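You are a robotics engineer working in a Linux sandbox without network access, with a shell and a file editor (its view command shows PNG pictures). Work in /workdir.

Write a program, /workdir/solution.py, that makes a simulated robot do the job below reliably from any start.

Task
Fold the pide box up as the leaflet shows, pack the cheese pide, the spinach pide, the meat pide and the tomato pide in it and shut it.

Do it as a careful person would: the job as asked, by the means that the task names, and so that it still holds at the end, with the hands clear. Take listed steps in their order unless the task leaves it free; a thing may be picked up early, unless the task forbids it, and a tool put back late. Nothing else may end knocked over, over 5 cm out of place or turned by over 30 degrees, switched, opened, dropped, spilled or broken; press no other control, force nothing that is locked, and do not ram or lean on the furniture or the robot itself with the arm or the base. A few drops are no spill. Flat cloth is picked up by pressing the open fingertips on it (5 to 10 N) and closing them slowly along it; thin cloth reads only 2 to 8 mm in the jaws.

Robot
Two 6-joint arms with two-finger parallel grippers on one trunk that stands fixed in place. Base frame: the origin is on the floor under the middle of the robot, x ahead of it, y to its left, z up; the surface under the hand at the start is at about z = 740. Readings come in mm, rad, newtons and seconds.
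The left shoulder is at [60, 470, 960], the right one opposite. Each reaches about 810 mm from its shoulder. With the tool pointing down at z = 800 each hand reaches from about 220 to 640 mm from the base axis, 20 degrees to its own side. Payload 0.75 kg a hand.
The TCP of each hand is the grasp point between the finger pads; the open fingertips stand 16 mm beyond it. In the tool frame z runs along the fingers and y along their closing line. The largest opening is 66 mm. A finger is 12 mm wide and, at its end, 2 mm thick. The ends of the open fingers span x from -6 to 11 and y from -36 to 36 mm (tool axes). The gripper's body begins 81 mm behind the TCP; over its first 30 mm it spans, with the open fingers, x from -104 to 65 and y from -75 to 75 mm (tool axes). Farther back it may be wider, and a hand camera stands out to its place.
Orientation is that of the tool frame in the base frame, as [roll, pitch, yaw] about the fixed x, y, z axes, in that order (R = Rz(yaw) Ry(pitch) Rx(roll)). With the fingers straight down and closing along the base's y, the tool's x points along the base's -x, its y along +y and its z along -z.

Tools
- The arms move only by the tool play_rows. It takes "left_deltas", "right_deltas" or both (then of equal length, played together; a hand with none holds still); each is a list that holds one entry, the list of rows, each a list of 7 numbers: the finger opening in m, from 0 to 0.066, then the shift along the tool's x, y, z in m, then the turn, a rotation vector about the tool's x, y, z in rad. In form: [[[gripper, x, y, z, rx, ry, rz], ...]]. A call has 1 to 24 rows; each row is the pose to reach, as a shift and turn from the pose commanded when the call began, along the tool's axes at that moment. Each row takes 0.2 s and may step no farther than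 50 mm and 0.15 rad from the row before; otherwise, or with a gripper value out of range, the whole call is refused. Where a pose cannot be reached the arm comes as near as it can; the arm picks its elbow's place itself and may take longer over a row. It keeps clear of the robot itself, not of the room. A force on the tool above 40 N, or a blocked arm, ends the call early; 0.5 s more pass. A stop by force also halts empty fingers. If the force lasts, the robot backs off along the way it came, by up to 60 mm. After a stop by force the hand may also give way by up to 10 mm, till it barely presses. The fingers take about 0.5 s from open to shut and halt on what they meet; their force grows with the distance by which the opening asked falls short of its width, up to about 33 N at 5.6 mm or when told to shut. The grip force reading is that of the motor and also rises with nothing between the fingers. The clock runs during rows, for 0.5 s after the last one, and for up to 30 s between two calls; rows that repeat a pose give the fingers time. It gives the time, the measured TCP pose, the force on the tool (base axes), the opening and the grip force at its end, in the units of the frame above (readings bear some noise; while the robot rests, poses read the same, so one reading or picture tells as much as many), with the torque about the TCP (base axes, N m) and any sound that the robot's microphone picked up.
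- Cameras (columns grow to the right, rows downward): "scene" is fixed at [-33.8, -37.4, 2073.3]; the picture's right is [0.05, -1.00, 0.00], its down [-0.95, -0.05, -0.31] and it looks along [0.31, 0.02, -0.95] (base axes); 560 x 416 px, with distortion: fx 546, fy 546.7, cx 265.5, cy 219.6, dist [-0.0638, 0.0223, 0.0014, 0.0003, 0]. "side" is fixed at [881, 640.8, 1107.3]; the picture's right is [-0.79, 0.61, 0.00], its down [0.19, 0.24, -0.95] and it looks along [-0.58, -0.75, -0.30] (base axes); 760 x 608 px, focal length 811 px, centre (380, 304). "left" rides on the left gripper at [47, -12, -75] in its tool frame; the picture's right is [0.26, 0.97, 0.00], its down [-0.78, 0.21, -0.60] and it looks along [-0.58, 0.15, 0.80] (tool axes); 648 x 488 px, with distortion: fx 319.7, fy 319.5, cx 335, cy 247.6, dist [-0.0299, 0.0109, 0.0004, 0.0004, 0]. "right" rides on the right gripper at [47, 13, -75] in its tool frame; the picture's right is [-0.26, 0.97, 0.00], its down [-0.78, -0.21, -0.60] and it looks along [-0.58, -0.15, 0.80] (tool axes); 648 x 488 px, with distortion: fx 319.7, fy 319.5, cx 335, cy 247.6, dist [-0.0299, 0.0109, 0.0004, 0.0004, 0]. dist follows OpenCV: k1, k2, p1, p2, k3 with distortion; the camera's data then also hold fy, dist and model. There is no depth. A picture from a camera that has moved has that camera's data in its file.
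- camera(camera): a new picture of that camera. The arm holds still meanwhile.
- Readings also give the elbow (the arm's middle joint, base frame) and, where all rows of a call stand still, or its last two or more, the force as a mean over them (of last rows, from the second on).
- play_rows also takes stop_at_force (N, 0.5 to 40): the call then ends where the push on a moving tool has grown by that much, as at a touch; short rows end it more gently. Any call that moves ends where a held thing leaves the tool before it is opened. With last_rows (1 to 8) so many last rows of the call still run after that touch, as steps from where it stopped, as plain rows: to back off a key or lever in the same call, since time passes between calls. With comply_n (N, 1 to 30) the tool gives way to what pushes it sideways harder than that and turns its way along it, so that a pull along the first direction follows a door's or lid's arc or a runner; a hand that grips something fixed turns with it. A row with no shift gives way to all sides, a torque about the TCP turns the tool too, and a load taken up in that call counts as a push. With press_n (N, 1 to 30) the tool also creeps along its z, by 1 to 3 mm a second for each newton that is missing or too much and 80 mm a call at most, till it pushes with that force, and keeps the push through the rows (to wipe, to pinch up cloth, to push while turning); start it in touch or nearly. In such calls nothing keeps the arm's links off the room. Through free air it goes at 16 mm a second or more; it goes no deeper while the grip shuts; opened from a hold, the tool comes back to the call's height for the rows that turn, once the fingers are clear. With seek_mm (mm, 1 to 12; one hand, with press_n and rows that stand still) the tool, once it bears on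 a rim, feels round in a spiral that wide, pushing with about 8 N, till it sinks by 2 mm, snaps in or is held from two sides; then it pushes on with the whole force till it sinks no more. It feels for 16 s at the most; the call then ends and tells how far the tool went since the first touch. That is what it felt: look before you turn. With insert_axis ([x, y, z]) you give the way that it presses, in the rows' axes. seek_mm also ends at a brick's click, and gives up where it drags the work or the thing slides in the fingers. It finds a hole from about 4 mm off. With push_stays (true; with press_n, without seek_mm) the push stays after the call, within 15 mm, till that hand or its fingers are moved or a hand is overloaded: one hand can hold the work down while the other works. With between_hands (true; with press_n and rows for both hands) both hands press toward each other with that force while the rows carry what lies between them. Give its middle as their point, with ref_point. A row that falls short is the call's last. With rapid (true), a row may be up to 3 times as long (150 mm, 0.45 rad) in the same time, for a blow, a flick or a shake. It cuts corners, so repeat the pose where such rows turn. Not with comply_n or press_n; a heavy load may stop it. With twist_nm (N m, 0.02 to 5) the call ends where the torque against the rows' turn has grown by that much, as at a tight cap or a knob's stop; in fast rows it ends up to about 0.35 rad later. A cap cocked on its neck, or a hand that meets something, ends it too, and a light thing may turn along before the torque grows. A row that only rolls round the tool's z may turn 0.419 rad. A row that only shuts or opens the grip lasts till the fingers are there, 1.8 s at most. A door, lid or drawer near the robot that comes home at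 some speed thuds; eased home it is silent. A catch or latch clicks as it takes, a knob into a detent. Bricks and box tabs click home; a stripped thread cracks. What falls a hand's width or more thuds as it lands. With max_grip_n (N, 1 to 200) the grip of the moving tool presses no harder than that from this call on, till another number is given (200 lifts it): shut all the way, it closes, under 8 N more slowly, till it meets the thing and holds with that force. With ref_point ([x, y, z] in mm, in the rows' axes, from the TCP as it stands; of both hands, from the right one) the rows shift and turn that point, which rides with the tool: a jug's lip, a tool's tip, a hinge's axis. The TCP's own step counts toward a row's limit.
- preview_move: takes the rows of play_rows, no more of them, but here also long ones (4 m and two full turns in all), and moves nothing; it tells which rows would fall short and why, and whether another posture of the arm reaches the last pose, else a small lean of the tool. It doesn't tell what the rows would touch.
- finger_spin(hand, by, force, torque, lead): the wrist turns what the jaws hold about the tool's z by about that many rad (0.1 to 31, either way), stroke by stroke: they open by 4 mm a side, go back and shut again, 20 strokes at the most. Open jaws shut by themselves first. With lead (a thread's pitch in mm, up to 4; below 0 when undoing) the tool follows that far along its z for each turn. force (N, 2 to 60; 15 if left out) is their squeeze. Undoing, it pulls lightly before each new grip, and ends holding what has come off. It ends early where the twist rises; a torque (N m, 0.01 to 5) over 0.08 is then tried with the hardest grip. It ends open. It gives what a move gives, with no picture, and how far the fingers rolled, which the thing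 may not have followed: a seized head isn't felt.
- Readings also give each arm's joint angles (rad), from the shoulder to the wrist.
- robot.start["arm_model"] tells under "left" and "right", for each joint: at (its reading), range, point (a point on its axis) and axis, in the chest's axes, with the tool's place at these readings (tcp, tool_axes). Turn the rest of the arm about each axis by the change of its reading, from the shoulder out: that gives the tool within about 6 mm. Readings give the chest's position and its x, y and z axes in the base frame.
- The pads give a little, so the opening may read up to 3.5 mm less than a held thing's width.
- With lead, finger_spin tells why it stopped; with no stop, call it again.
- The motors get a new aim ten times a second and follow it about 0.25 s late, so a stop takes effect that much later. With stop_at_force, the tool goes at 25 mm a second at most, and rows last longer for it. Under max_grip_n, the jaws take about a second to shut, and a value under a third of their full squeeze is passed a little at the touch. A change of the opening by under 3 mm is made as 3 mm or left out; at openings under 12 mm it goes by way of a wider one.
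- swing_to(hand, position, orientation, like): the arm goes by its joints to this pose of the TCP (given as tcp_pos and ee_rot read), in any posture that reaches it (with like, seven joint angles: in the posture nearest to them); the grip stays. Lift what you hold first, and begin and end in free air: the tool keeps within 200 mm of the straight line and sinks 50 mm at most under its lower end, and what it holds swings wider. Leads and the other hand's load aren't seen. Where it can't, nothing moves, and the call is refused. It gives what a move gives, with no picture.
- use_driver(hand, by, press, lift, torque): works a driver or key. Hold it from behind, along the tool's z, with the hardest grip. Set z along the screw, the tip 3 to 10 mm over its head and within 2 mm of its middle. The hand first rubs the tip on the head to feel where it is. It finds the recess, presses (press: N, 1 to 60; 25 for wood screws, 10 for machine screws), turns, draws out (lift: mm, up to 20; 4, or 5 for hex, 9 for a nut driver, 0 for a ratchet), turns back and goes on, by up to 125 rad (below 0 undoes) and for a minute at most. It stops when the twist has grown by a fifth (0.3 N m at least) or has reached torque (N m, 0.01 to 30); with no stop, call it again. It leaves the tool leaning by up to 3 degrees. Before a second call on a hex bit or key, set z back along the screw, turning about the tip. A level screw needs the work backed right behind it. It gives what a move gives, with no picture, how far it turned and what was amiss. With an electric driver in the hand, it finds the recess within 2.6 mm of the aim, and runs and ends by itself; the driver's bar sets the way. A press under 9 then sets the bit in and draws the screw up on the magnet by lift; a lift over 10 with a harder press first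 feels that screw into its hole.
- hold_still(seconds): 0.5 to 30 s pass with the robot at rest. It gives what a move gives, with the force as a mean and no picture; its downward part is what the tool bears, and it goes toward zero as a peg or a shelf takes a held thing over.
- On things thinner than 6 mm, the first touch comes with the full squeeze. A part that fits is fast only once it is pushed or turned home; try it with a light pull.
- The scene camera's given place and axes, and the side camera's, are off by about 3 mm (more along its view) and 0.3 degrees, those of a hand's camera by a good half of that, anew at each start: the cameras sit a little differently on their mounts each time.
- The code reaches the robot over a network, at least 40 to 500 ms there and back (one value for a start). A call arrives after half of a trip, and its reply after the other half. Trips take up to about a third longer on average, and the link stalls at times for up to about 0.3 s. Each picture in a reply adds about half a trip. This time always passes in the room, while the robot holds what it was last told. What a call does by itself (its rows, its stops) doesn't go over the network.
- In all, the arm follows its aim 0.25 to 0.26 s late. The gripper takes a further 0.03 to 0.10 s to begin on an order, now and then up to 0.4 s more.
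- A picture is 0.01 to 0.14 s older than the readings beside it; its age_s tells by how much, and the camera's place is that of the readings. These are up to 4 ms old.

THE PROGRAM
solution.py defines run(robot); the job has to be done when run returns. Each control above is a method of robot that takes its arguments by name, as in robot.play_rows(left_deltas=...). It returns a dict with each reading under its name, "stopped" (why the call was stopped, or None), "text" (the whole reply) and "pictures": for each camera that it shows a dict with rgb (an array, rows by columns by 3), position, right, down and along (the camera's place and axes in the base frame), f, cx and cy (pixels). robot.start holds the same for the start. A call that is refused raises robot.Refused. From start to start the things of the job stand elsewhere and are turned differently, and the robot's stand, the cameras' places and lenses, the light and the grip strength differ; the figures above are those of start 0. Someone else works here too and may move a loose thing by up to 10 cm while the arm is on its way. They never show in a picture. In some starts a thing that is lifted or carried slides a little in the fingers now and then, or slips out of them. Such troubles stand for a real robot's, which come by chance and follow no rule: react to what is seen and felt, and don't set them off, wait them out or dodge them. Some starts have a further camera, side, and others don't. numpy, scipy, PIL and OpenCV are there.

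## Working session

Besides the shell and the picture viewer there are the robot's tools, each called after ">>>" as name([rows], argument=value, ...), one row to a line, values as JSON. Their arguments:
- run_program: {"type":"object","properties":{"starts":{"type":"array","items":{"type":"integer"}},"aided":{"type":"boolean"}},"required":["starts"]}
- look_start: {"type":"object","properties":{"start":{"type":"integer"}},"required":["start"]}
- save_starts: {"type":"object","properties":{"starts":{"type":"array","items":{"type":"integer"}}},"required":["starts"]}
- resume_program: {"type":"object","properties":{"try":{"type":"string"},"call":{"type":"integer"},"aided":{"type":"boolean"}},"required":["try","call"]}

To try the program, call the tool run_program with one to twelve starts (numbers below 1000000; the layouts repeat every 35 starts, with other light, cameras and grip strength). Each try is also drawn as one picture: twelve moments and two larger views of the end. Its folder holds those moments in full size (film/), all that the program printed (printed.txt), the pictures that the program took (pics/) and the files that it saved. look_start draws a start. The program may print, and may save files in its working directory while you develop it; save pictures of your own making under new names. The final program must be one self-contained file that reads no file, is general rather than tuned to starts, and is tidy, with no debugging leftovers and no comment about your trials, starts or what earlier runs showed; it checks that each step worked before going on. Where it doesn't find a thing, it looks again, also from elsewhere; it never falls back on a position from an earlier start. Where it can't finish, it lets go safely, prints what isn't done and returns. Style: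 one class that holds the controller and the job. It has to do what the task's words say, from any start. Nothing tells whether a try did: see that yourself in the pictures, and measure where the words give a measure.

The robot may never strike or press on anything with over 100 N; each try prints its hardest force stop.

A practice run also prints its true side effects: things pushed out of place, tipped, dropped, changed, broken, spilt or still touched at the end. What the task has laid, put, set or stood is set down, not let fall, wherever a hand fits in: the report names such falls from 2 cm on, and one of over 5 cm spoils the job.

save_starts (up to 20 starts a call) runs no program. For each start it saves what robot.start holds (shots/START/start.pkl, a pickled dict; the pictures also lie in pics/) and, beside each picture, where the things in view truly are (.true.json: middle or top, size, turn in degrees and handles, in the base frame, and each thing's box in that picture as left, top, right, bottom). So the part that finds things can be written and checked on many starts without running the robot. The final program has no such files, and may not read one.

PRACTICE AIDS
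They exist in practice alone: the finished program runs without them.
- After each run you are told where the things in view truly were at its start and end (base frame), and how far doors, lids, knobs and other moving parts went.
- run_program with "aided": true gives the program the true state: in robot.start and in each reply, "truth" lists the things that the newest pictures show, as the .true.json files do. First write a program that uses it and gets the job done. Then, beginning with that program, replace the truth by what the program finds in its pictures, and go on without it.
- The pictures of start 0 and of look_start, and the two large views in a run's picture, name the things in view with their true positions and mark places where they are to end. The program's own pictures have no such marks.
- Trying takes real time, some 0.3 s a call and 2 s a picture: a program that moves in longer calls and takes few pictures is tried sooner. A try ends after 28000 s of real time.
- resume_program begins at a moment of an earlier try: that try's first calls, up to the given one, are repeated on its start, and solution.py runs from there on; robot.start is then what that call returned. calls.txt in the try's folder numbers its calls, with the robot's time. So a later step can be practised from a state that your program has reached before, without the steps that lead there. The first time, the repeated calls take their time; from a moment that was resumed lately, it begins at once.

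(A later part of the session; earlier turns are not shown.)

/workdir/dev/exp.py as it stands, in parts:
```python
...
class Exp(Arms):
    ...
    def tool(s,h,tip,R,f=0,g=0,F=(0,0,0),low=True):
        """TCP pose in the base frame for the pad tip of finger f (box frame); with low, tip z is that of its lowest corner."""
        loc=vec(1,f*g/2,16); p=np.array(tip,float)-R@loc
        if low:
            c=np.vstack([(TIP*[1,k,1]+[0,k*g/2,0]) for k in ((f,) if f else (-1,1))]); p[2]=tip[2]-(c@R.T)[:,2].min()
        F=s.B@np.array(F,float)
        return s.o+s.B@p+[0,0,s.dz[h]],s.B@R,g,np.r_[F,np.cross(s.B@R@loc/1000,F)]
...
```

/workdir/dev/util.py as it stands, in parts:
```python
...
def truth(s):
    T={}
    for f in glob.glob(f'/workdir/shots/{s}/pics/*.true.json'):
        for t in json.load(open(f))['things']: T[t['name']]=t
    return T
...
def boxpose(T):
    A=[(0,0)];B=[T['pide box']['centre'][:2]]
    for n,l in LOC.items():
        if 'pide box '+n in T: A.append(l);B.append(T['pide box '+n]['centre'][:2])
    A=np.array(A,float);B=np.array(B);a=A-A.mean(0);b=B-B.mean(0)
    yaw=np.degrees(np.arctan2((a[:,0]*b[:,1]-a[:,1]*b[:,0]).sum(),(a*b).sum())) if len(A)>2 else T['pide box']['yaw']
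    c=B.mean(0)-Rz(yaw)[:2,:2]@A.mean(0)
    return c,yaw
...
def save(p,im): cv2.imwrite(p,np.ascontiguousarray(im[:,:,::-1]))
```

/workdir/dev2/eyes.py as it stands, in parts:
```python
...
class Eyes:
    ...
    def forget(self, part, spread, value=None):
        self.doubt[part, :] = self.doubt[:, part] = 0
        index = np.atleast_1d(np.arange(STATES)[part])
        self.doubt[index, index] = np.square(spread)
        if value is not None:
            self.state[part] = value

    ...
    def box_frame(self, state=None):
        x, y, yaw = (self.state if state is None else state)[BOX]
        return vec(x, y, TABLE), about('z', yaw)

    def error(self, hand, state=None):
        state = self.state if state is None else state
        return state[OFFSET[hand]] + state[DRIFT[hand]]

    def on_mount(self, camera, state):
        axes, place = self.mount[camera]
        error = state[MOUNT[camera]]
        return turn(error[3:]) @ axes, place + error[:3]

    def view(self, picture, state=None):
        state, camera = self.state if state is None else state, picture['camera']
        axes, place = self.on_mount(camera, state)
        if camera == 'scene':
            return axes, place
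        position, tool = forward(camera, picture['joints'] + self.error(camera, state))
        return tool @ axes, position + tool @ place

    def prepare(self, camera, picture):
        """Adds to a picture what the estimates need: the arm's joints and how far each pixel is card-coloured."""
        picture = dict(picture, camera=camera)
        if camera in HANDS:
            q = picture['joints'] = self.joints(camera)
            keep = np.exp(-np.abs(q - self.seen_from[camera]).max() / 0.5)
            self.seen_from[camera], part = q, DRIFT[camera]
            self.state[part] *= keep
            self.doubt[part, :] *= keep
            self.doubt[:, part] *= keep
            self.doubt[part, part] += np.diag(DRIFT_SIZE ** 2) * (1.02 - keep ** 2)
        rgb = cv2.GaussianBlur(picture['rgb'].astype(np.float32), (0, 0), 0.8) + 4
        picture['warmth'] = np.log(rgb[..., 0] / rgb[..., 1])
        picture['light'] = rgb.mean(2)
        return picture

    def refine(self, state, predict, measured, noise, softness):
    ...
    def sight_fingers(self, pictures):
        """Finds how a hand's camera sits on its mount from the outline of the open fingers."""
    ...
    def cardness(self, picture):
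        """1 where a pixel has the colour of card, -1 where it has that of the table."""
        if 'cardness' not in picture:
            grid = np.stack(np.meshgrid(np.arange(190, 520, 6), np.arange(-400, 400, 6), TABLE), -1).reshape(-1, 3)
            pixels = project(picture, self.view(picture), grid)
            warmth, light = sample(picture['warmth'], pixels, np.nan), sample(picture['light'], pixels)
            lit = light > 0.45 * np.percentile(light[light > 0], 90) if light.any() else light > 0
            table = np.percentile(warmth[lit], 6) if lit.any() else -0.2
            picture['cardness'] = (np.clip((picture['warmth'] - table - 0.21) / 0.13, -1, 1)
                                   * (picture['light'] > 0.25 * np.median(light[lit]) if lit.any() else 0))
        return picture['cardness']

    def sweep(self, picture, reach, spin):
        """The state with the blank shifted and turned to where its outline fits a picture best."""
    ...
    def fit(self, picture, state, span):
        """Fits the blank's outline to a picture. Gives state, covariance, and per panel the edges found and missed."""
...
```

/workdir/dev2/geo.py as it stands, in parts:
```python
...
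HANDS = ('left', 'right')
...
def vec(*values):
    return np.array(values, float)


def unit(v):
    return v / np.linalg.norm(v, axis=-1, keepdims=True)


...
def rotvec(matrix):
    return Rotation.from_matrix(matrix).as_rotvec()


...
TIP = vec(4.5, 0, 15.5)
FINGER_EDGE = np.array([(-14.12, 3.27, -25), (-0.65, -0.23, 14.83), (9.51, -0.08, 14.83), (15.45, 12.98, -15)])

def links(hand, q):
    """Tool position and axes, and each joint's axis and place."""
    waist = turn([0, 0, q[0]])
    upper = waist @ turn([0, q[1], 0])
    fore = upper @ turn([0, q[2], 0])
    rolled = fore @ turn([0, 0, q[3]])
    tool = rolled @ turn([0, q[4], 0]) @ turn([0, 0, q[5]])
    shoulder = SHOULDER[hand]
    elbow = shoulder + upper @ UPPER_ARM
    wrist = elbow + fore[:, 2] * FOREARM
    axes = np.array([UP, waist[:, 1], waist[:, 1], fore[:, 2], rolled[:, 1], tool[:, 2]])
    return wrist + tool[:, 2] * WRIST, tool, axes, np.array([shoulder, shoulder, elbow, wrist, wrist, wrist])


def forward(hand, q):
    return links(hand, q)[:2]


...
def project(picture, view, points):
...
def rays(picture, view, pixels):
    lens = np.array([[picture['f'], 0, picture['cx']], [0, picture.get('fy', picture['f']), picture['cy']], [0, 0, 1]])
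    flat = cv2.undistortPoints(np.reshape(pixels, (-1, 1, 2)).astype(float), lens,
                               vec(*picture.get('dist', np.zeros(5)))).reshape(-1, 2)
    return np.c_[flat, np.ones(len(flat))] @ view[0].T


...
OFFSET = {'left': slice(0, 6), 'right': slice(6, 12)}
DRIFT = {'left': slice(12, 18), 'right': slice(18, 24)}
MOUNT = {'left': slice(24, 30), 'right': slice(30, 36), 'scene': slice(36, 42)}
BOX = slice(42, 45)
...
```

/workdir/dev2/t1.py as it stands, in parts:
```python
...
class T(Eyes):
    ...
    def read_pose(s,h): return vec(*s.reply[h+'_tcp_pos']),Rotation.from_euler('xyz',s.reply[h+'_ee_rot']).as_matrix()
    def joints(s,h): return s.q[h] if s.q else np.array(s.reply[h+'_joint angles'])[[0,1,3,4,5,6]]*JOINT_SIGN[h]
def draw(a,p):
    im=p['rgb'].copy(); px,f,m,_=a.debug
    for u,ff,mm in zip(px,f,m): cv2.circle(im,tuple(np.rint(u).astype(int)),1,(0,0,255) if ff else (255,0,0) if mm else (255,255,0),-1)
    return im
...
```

View /tmp/v.png

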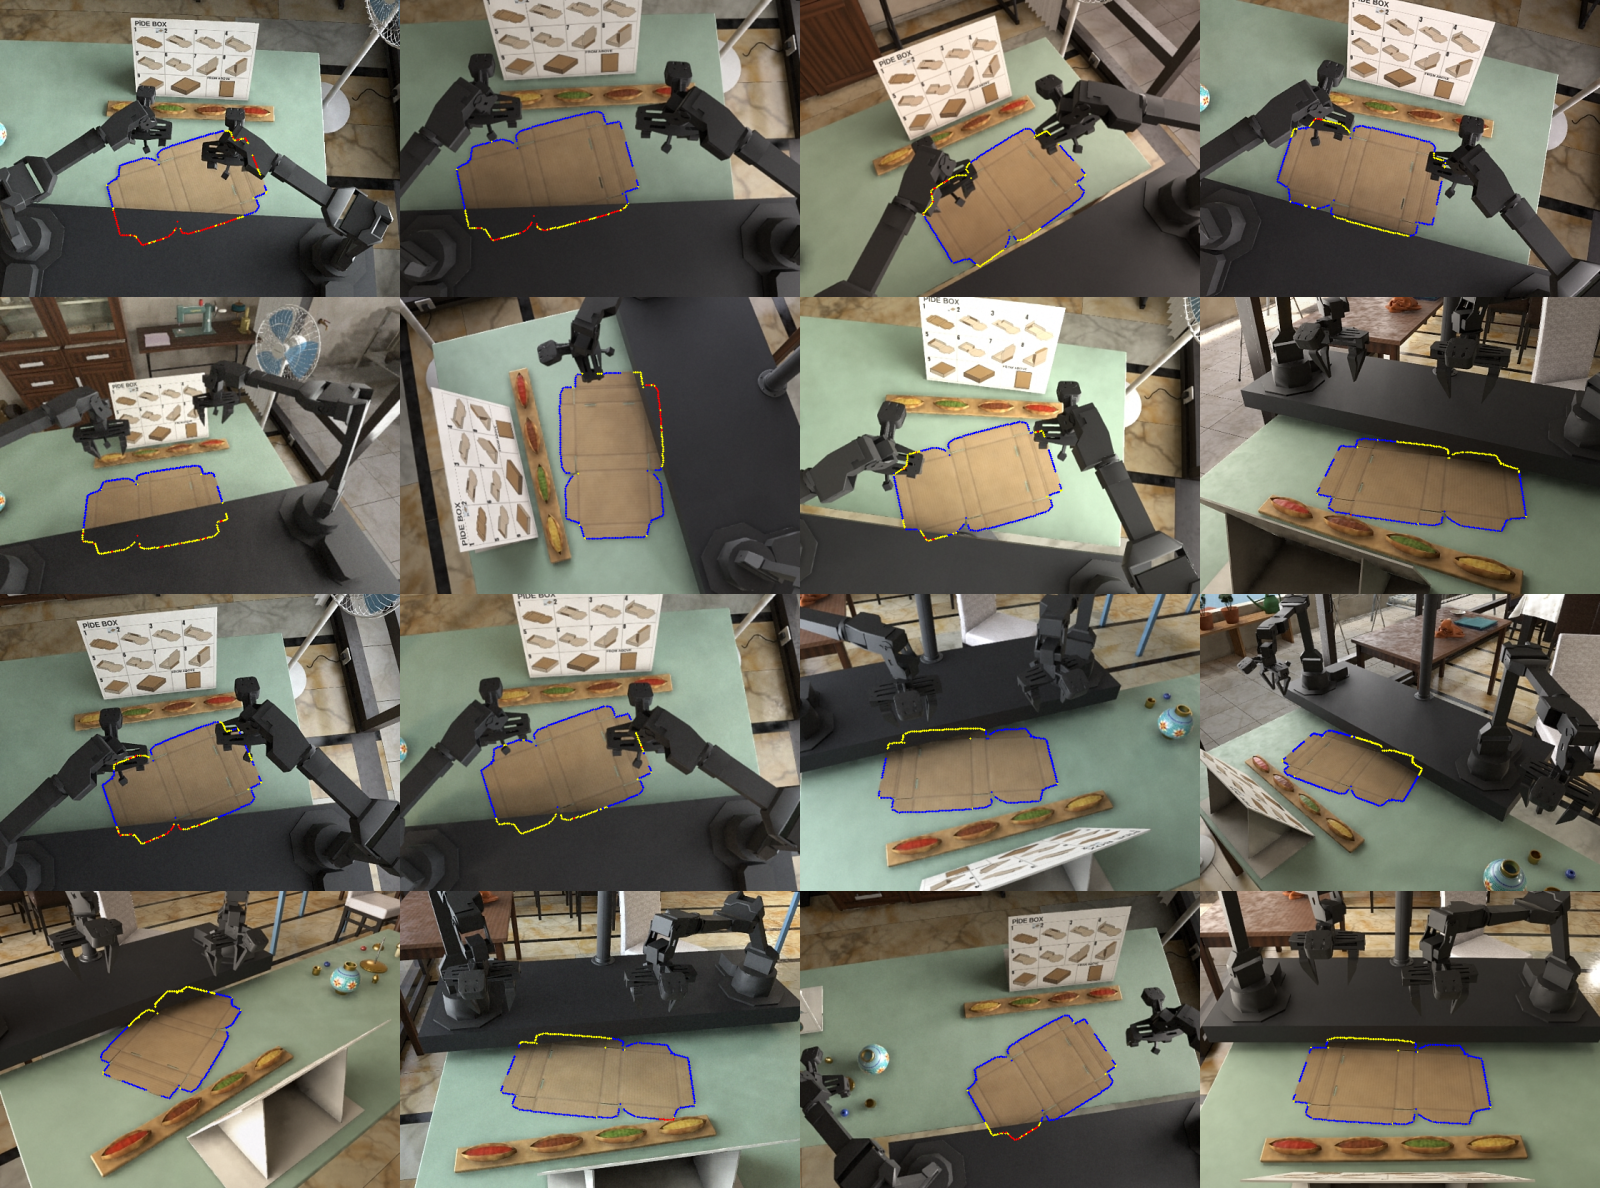

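View /workdir/shots/24/pics/000_scene.png

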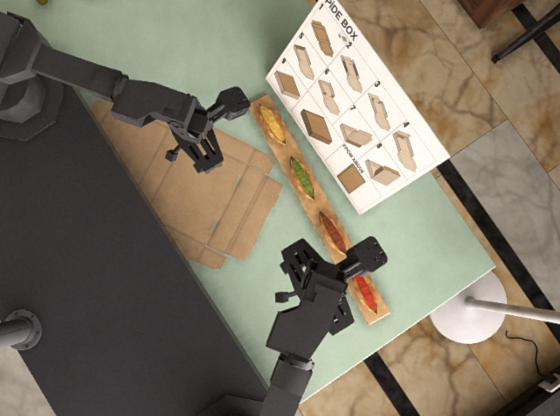

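```bash
cd /workdir/dev2; python3 - <<'EOF'
s=open('eyes.py').read()
s=s.replace("""        picture['light'] = rgb.mean(2)
        return picture
""","""        picture['light'] = rgb.mean(2) * self.open_view(picture)
        return picture

    def open_view(self, picture):
        \"\"\"Which pixels the robot's own stand, arms and fingers leave free.\"\"\"
        camera, view, (height, width) = picture['camera'], self.view(picture), picture['rgb'].shape[:2]
        pixels = np.stack(np.meshgrid(np.arange(1.5, width, 4), np.arange(1.5, height, 4)), -1)
        way = unit(rays(picture, view, pixels))
        walls = (STAND[:, None] - view[1]) / way
        hidden = np.maximum(walls.min(0).max(1), 0) < walls.max(0).min(1)
        for hand in set(HANDS) - {camera}:
            position, tool, _, (shoulder, _, elbow, wrist, *_) = links(hand, self.joints(hand) + self.error(hand))
            balls = [(a + (b - a) * t, radius) for t in np.linspace(0, 1, 9)
                     for a, b, radius in ((shoulder, elbow, 45), (elbow, wrist, 42), (wrist, position - 70 * tool[:, 2], 42))]
            balls += [(position + tool @ point, radius) for point, radius in gripper_balls(self.opening(hand))]
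            for centre, radius in balls:
                ahead = way @ (centre - view[1])
                hidden |= (ahead > 0) & (np.sum((centre - view[1]) ** 2) - ahead ** 2 < (radius + 4) ** 2)
        free = np.uint8(~hidden.reshape(pixels.shape[:2])).repeat(4, 0).repeat(4, 1)[:height, :width].copy()
        if camera in HANDS:
            finger = np.vstack([FINGER_EDGE, [(-27, 6, -55), (21, 26, -42), (16, 4, -45), (5, 40, -45)]])
            for k in (-1, 1):
                corners = project(picture, self.on_mount(camera, self.state), (finger + [0, self.opening(camera) / 2, 0]) * [1, k, 1])
                hull = cv2.convexHull(np.int32(corners))
                cv2.polylines(cv2.fillConvexPoly(free, hull, 0), [hull], True, 0, 7)
        return free
""")
s=s.replace("if lit.any() else 0))","if lit.any() else 0.0))")
open('eyes.py','w').write(s)
s=open('geo.py').read()
s=s.replace("""

def links(hand, q):""","""STAND = np.array([(-300, -620, 766), (181, 620, 841)])


def gripper_balls(opening):
    \"\"\"Balls that cover the gripper, in its own axes.\"\"\"
    balls = [(vec(-80, 0, -118), 36), (vec(55, 0, -85), 16), (vec(30, 0, -92), 12)]
    for k in (-1, 1):
        balls += [(vec(3.5 - depth / 9, k * (opening / 2 + 1 + depth / 5), 13 - depth), 6 + depth * 0.37)
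                  for depth in range(0, 70, 10)]
        balls += [(vec(-8, k * y, -88), 28) for y in (10, max(30, opening / 2 + 20))]
    return balls


def links(hand, q):""")
open('geo.py','w').write(s)
s=open('t1.py').read()
s=s.replace("    def joints","    def opening(s,h): return s.gap[h] if s.q else 66.\n    def joints")
open('t1.py','w').write(s)
EOF
cat > t2.py <<'EOF'
from t1 import *
for S in (16,17,25):
    a=T(S); p=a.prepare('scene',a.reply['pictures']['scene']); a.forget(BOX,(100,100,30),(330,-30,8)); a.state,a.doubt,f,m=a.fit(p,a.sweep(p,170,32),7); c,y=util.boxpose(util.truth(S))
    log,pics=pickle.load(open(f'/workdir/runs/006_start{S}/log.pkl','rb')); pics=[p for p in pics if p['name'] in HANDS]; ims=[]
    for h in HANDS: a.sight_fingers([a.prepare(h,a.reply['pictures'][h])]+[dict(p,camera=h) for p in pics if p['name']==h][:3])
    order=[p for pr in zip(pics[:21],pics[21:]) for p in pr]
    for i,p in enumerate(order):
        h=p['name']; a.q=p['q']; a.gap=p['gap']; t=time.time(); p=a.prepare(h,p)
        def rel(): P,R=forward(h,a.q[h]+a.error(h)); o,B=a.box_frame(); return B.T@(P+R@TIP-o),B.T@R
        p0,R0=rel(); st=a.sweep(p,90,15) if i<6 else a.state
        a.state,a.doubt,f,m=a.fit(p,st,15); p1,R1=rel()
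        print(S,h[0],'z %3.0f'%p1[2],'d',p1-p0,np.degrees(rotvec(R1@R0.T)),'n',f.sum(),m.sum(),'rms %.2f'%np.median(abs(a.debug[3])),'box',a.state[BOX]-[*c,y],'off',np.rint(a.state[OFFSET[h]]*1000),'dr',a.state[DRIFT[h]]*1000,'t %.1f'%(time.time()-t))
        if i<16: im=draw(a,p); im[p['light']==0]//=2; ims.append(cv2.resize(im,(400,300),interpolation=cv2.INTER_AREA))
    print('mount',a.state[MOUNT['left']]*[1,1,1,1e3,1e3,1e3],a.state[MOUNT['right']]*[1,1,1,1e3,1e3,1e3])
util.save('/tmp/v.png',np.vstack([np.hstack(ims[i:i+4]) for i in range(0,16,4)]))
EOF
python3 t2.py > /tmp/o.txt; grep -v '^1[67]' /tmp/o.txt; grep '^17' /tmp/o.txt | head -14
```

```text
mount [ 2.1 -1.4 -0.3  0.6  1.8 -3.1] [ 0.8 -0.   0.6 -1.7 -2.1  4.9]
mount [ 0.6 -0.8 -0.9 -1.6 -4.9 -1.9] [-1.9  2.1  2.8 -2.6 -1.3  8.6]
25 l z 150 d [ -6.8 -19.3   2.2] [ -0.6  -5.2 -11.3] n 86 7 rms 0.13 box [5.4 0.7 0.2] off [-39.   8.  -3.  75. -61. 119.] dr [-0.   0.1 -0.   0.1 -0.2  0.1] t 0.4
25 r z 135 d [  5.6 -10.1  -1.3] [-0.3  1.1  1.7] n 110 2 rms 0.14 box [2.8 0.  0.1] off [-18.   3.   1.   2.  20. -46.] dr [-0.   0.   0.   0.   0.1 -0.1] t 0.5
25 l z 108 d [-2.4  0.2  1.9] [-0.8 -0.3  0.4] n 85 0 rms 0.19 box [ 6.4  3.3 -0.3] off [-30.  -3.  10.  65. -69. 139.] dr [-0.3 -1.1 -0.6 -0.9 -0.4 -0.2] t 0.4
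25 r z 137 d [1.9 8.7 2.2] [-0.6  2.2 -0.3] n 131 4 rms 0.19 box [-5.3 -1.5 -0.9] off [-4.  1.  1.  5. 32. -2.] dr [-0.1 -0.8  0.1  0.5  1.   1.3] t 0.5
25 l z 113 d [-0.7 -0.5 -0. ] [-0.  -0.3  0. ] n 101 0 rms 0.19 box [-4.2 -1.7 -1. ] off [-54.  -7.  16.  68. -70. 126.] dr [-0.4 -1.6 -1.1 -1.3 -1.2 -0.4] t 0.5
25 r z 139 d [-0.2 -0.2 -0.5] [-0.1  0.1  0.1] n 133 6 rms 0.33 box [-4.1 -1.6 -1. ] off [-6.  4. -4.  4. 34.  0.] dr [-0.2 -0.5  0.4 -0.5  2.   1.1] t 0.5
25 l z 169 d [ 1.8  3.  -1.1] [-0.3 -0.6 -0. ] n 147 0 rms 0.38 box [ 0.1 -4.2 -1.4] off [-47.   4.   1.  67. -71. 143.] dr [ 0.3  0.2 -0.   0.5 -1.6  0.4] t 0.1
25 r z 152 d [ 1.3 -1.9 -2. ] [-0.6  0.2 -0.2] n 96 7 rms 0.19 box [ 0.8 -5.6 -1.4] off [-20.   8.  -9.   4.  42.  -7.] dr [-1.   1.1  0.6 -1.5  1.9 -0.3] t 0.1
25 l z 123 d [-0.4  0.3 -0.3] [-0.1  0.   0. ] n 164 0 rms 0.26 box [ 0.9 -5.5 -1.4] off [-48.   7.  -3.  67. -71. 142.] dr [ 0.1  0.1  0.4 -0.5 -1.1 -0.3] t 0.1
25 r z 162 d [-2.1 -1.4  0.2] [0.1 0.1 0.3] n 198 0 rms 0.18 box [-0.8 -5.5 -1.5] off [-17.  -0.   4.   6.  36.  -5.] dr [ 1.4 -2.1  1.1  1.2  2.3 -1.7] t 0.1
25 l z 129 d [ 0.  -0.3  0.5] [-0.1  0.  -0. ] n 140 0 rms 0.33 box [-0.7 -5.6 -1.5] off [-49.   5.  -0.  65. -72. 145.] dr [-0.1 -0.7 -0.1 -1.1 -0.8  0.2] t 0.1
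25 r z 167 d [ 0.6 -0.3  0.4] [ 0.1 -0.1 -0. ] n 206 0 rms 0.17 box [-0.9 -5.6 -1.6] off [-18.  -2.   7.   6.  34.  -5.] dr [ 0.6 -2.2  0.6  0.3  0.8 -0.7] t 0.1
25 l z 191 d [-0.2 -1.4 -0.6] [-0.   0.1  0.1] n 127 4 rms 0.17 box [-0.1 -6.  -1.6] off [-48.   9.  -5.  64. -71. 147.] dr [-0.3  2.2 -0.8 -1.4 -2.1 -0.8] t 0.1
25 r z 126 d [ 0.6 -0.2  0.8] [ 0.1 -0.3  0. ] n 162 0 rms 0.23 box [ 0.4 -5.8 -1.6] off [-20.  -1.   4.   7.  34.  -9.] dr [-0.2 -1.  -0.3 -0.  -1.2 -0.9] t 0.1
25 l z 168 d [ 0.9 -0.7 -0.6] [-0.1 -0.2  0. ] n 182 8 rms 0.32 box [ 0.1 -5.5 -1.6] off [-48.   9.  -4.  66. -73. 145.] dr [ 0.2  1.8 -0.3  1.  -3.9 -0.6] t 0.1
25 r z 211 d [-0.9  0.1 -0.2] [-0.   0.2 -0.1] n 167 8 rms 0.21 box [ 0.5 -5.7 -1.5] off [-20.   1.   2.   7.  36. -10.] dr [0.2 0.1 0.3 1.7 2.  0.6] t 0.1
25 l z 176 d [-0.3 -0.1 -0.5] [0.  0.1 0.1] n 185 8 rms 0.32 box [ 0.3 -5.3 -1.5] off [-48.   9.  -3.  66. -73. 144.] dr [ 0.1  2.4  0.3  0.  -4.  -1.5] t 0.1
25 r z 202 d [-0.3  0.9  0.5] [ 0.1 -0.   0.1] n 172 8 rms 0.22 box [ 0.6 -5.5 -1.5] off [-20.   1.   1.   8.  37. -10.] dr [ 0.9 -0.6 -0.4  3.4  1.3 -0.2] t 0.1
25 l z 161 d [ 1.   0.5 -0.5] [ 0.1 -0.2 -0.1] n 80 17 rms 0.15 box [ 0.5 -5.3 -1.5] off [-47.  10.  -5.  66. -72. 145.] dr [ 0.5  0.5 -0.3  3.1  0.4  1.8] t 0.1
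25 r z 125 d [0.3 0.2 0.9] [ 0.3 -0.2  0. ] n 201 0 rms 0.21 box [ 1.4 -5.3 -1.4] off [-22.   3.  -3.   9.  38. -14.] dr [ 0.1 -1.  -0.5  2.2 -0.5 -0.9] t 0.1
25 l z 181 d [-0.3  1.  -0.3] [ 0.2  0.1 -0.1] n 18 0 rms 0.26 box [ 1.4 -5.4 -1.4] off [-46.  11.  -7.  67. -71. 145.] dr [ 0.1 -0.2  0.9  1.2  2.7  1. ] t 0.1
25 r z  92 d [ 0.1 -0.4 -0.1] [-0.1  0.1 -0.2] n 96 10 rms 0.32 box [ 1.6 -5.4 -1.4] off [-22.   5.  -4.   9.  39. -14.] dr [-0.4 -0.  -0.   0.4  1.5  1.3] t 0.1
25 l z 188 d [0.7 0.7 2. ] [-0.1 -0.1  0.1] n 24 0 rms 0.43 box [ 2.  -5.8 -1.4] off [-46.  12.  -9.  67. -70. 145.] dr [ 1.4 -3.6  0.1  2.4  5.  -0.3] t 0.1
25 r z  80 d [0.8 0.1 0. ] [ 0.  -0.1 -0. ] n 77 10 rms 0.27 box [ 2.2 -5.7 -1.4] off [-23.   6.  -6.  10.  40. -16.] dr [-1.   0.5 -1.1 -0.1  0.7  1.3] t 0.1
25 l z  99 d [ 1.2 -0.2  1.1] [-0.1 -0.2 -0. ] n 30 0 rms 0.28 box [ 1.9 -5.3 -1.4] off [-45.  11.  -8.  67. -71. 145.] dr [ 0.8 -1.4 -0.9  2.5 -0.7  0.5] t 0.1
25 r z 162 d [-0.6 -0.8 -0.7] [-0.2 -0.1 -0.2] n 244 0 rms 0.22 box [ 2.1 -6.1 -1.4] off [-24.   3.  -2.  10.  38. -17.] dr [-0.1 -0.3  1.  -1.1 -2.5 -0.1] t 0.1
25 l z 192 d [ 0.8 -0.5  1.6] [-0.2 -0.1  0. ] n 78 8 rms 0.18 box [ 2.1 -5.8 -1.4] off [-46.  12. -10.  67. -70. 144.] dr [ 0.6 -1.6 -1.4  1.2 -1.  -0. ] t 0.1
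25 r z 117 d [-0.7  0.1 -0.3] [ 0.   0.1 -0.1] n 109 11 rms 0.15 box [ 2.2 -5.6 -1.4] off [-23.   5.  -4.   9.  38. -16.] dr [0.5 0.1 0.4 1.3 0.6 1. ] t 0.1
25 l z 205 d [ 0.2  0.5 -0.8] [0.2 0.  0. ] n 73 8 rms 0.18 box [ 2.3 -5.5 -1.4] off [-45.  12. -10.  67. -69. 145.] dr [ 0.8 -0.8 -0.6  1.2  0.6 -0.1] t 0.1
25 r z 119 d [0.7 0.4 1.3] [ 0.1 -0.1 -0. ] n 102 11 rms 0.15 box [ 2.4 -5.5 -1.4] off [-23.   5.  -5.   9.  39. -16.] dr [ 0.  -1.4 -0.9  0.2  0.2  1.3] t 0.1
25 l z 182 d [-0.7  0.6  0.4] [0.  0.1 0. ] n 87 0 rms 0.61 box [ 2.5 -5.6 -1.4] off [-45.  12. -10.  67. -70. 145.] dr [-0.3 -2.1  1.1 -1.1  1.9  0.2] t 0.1
25 r z 225 d [-0.6 -0.2 -0.2] [-0.   0.1  0.1] n 202 1 rms 0.15 box [ 2.4 -5.5 -1.4] off [-24.   5.  -4.  10.  38. -16.] dr [ 0.5 -0.4  0.7  0.9  1.  -0.9] t 0.1
25 l z 229 d [ 0.1 -1.2 -0. ] [-0.2  0.1  0.2] n 140 9 rms 0.31 box [ 2.3 -5.2 -1.4] off [-45.  11.  -9.  67. -70. 145.] dr [-0.5  1.9 -0.9 -3.  -2.8 -1.7] t 0.1
25 r z 154 d [ 0.1 -0.1 -0.3] [ 0.1  0.1 -0.2] n 200 4 rms 0.21 box [ 2.5 -5.3 -1.4] off [-24.   5.  -5.  10.  38. -16.] dr [-0.5  0.4  0.9  2.  -0.9  0.6] t 0.1
25 l z 241 d [ 0.1 -0.3  0.2] [ 0.  -0.1 -0. ] n 151 8 rms 0.27 box [ 2.7 -5.3 -1.4] off [-44.  12. -11.  67. -69. 146.] dr [-0.6  2.2 -1.4 -2.2 -2.8 -1.2] t 0.1
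25 r z 163 d [ 0.1 -0.3 -0.5] [-0.1 -0.1  0.1] n 199 4 rms 0.23 box [ 2.7 -5.3 -1.4] off [-24.   6.  -6.  10.  38. -17.] dr [-0.5  1.   0.9  0.8 -1.5 -0.5] t 0.1
25 l z 178 d [ 1.   0.  -0.9] [ 0.1 -0.2  0.1] n 115 0 rms 0.18 box [ 2.4 -4.9 -1.3] off [-45.  11.  -9.  68. -70. 144.] dr [ 0.7  1.7  0.1  2.2 -0.7 -0.9] t 0.1
25 r z 112 d [-0.3  0.   0.3] [-0.1 -0.   0.1] n 211 3 rms 0.21 box [ 2.3 -5.  -1.4] off [-23.   5.  -5.   9.  38. -15.] dr [ 0.3 -0.9  0.3 -1.4  0.1  0.1] t 0.1
25 l z 144 d [0.3 0.6 0. ] [ 0.1 -0.1  0.1] n 128 0 rms 0.29 box [ 2.2 -5.  -1.3] off [-46.  11.  -9.  69. -70. 143.] dr [ 0.8  0.8  0.3  2.3  1.7 -2. ] t 0.1
25 r z 118 d [ 1.  -0.6 -0.1] [-0.1 -0.1 -0. ] n 120 4 rms 0.13 box [ 2.2 -5.  -1.3] off [-22.   5.  -5.   9.  38. -15.] dr [-1.1  0.6 -0.5 -2.6 -0.4  0.2] t 0.1
25 l z 154 d [ 0.2 -0.7  0.7] [-0.2 -0.1  0.1] n 130 0 rms 0.28 box [ 2.1 -5.  -1.3] off [-46.  11.  -9.  69. -70. 142.] dr [ 0.8  0.2 -1.   2.2  0.5 -2.9] t 0.1
25 r z 114 d [-0.3  0.5 -0.4] [0.1 0.1 0. ] n 127 1 rms 0.15 box [ 2.2 -4.9 -1.3] off [-22.   5.  -5.   9.  38. -15.] dr [-0.6  1.1 -0.3 -0.8 -1.7 -0.5] t 0.1
mount [-0.  -0.3 -1.3 -3.1 -1.9 -3. ] [ 2.1  0.2 -0.6 -0.4 -2.8  6.7]
17 l z 132 d [5.1 6.2 2.7] [ 3.  -2.6 -0.7] n 87 11 rms 0.17 box [ 2.4 11.3 -0.2] off [ -7.   1.  -1.  68.  25. -10.] dr [-0.   0.  -0.   0.1  0.1 -0. ] t 0.5
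17 r z 131 d [  0.9  14.1 -10.1] [-0.5 -5.3 -0.9] n 163 6 rms 0.15 box [ 7.6 10.9 -0. ] off [  49.    3.   14.  -44. -111.   53.] dr [ 0.1  0.   0.1 -0.1 -0.3  0.1] t 0.5
17 l z 111 d [2.9 1.5 0.3] [-0.  -0.3 -0.2] n 9 0 rms 0.52 box [6.4 7.8 0.1] off [ -1.  11. -19.  68.  26.  -4.] dr [ 0.3 -0.6 -0.6  0.9 -0.3 -0. ] t 0.5
17 r z 193 d [ 2.5 -0.1 -1.8] [-0.9 -0.1 -0.6] n 157 3 rms 0.38 box [8.2 5.2 0.5] off [ 39.   8.   6. -53. -95.  43.] dr [-0.6  2.1  1.1 -1.6  0.2  0.9] t 0.5
17 l z 105 d [-0.3 -0.9 -0.5] [ 0.4  0.2 -0. ] n 5 0 rms 0.68 box [7.  5.4 0.7] off [ -8.  23. -38.  71.  39. -21.] dr [ 0.2 -0.2 -0.   0.1  0.9 -0.6] t 0.6
17 r z 197 d [-0.3  0.4  0.4] [ 0.  0. -0.] n 161 4 rms 0.50 box [7.1 5.3 0.7] off [ 42.   7.   7. -53. -94.  43.] dr [-0.3  1.6  0.8 -0.7  0.3  0.8] t 0.5
17 l z 222 d [ 0.6 -0.5  0.4] [-0.3 -0.3  0.1] n 90 0 rms 0.45 box [7.4 5.5 0.6] off [ -6.  20. -34.  71.  33. -19.] dr [ 0.1 -0.3 -0.7 -0.3 -2.3 -0.8] t 0.1
17 r z 175 d [0.3 0.1 1.3] [-0.1 -0.1 -0.2] n 80 0 rms 0.19 box [9.1 6.1 0.7] off [ 40.  13.  -3. -54. -89.  42.] dr [-0.7 -0.1 -0.4 -0.3  0.2  1.5] t 0.1
17 l z 132 d [-3.3  1.9 -2.5] [ 0.2  0.4 -0.1] n 2 6 rms 0.88 box [7.8 7.2 0.9] off [ -6.  11. -16.  73.  26. -24.] dr [-0.4  0.9  1.7 -0.7  2.2 -0.1] t 0.1
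17 r z 178 d [0.6 1.1 1.4] [-0.  -0.2 -0. ] n 135 0 rms 0.38 box [5.9 6.5 0.7] off [ 46.   7.   4. -55. -91.  49.] dr [-0.  -0.8 -1.4 -0.4 -1.3  0.3] t 0.1
17 l z 131 d [0. 0. 0.] [0. 0. 0.] n 0 7 rms nan box [5.9 6.5 0.7] off [ -9.  10. -14.  73.  26. -24.] dr [-0.3  0.8  1.5 -0.7  2.  -0.1] t 0.1
17 r z 174 d [-0.   0.3 -0.1] [-0.1  0.  -0. ] n 124 0 rms 0.40 box [5.2 6.4 0.6] off [ 47.   6.   7. -55. -92.  51.] dr [ 0.1 -0.4 -1.5 -0.4 -1.5  0.5] t 0.1
17 l z 124 d [-0.1  0.4 -0.4] [ 0.1  0.1 -0. ] n 5 0 rms 0.14 box [5.1 6.4 0.7] off [-10.  10. -14.  72.  26. -23.] dr [0.  0.1 0.3 0.3 1.  0.2] t 0.1
17 r z 225 d [-1.7  0.5  0.5] [-0.1  0.3 -0. ] n 223 8 rms 0.26 box [6.3 6.3 0.8] off [ 47.   9.   0. -55. -88.  48.] dr [ 0.9  0.2 -0.   2.4  2.6  0.2] t 0.1
numpy/_core/fromnumeric.py:3860: RuntimeWarning: Mean of empty slice.
  return _methods._mean(a, axis=axis, dtype=dtype,
numpy/_core/_methods.py:144: RuntimeWarning: invalid value encountered in scalar divide
  ret = ret.dtype.type(ret / rcount)
```

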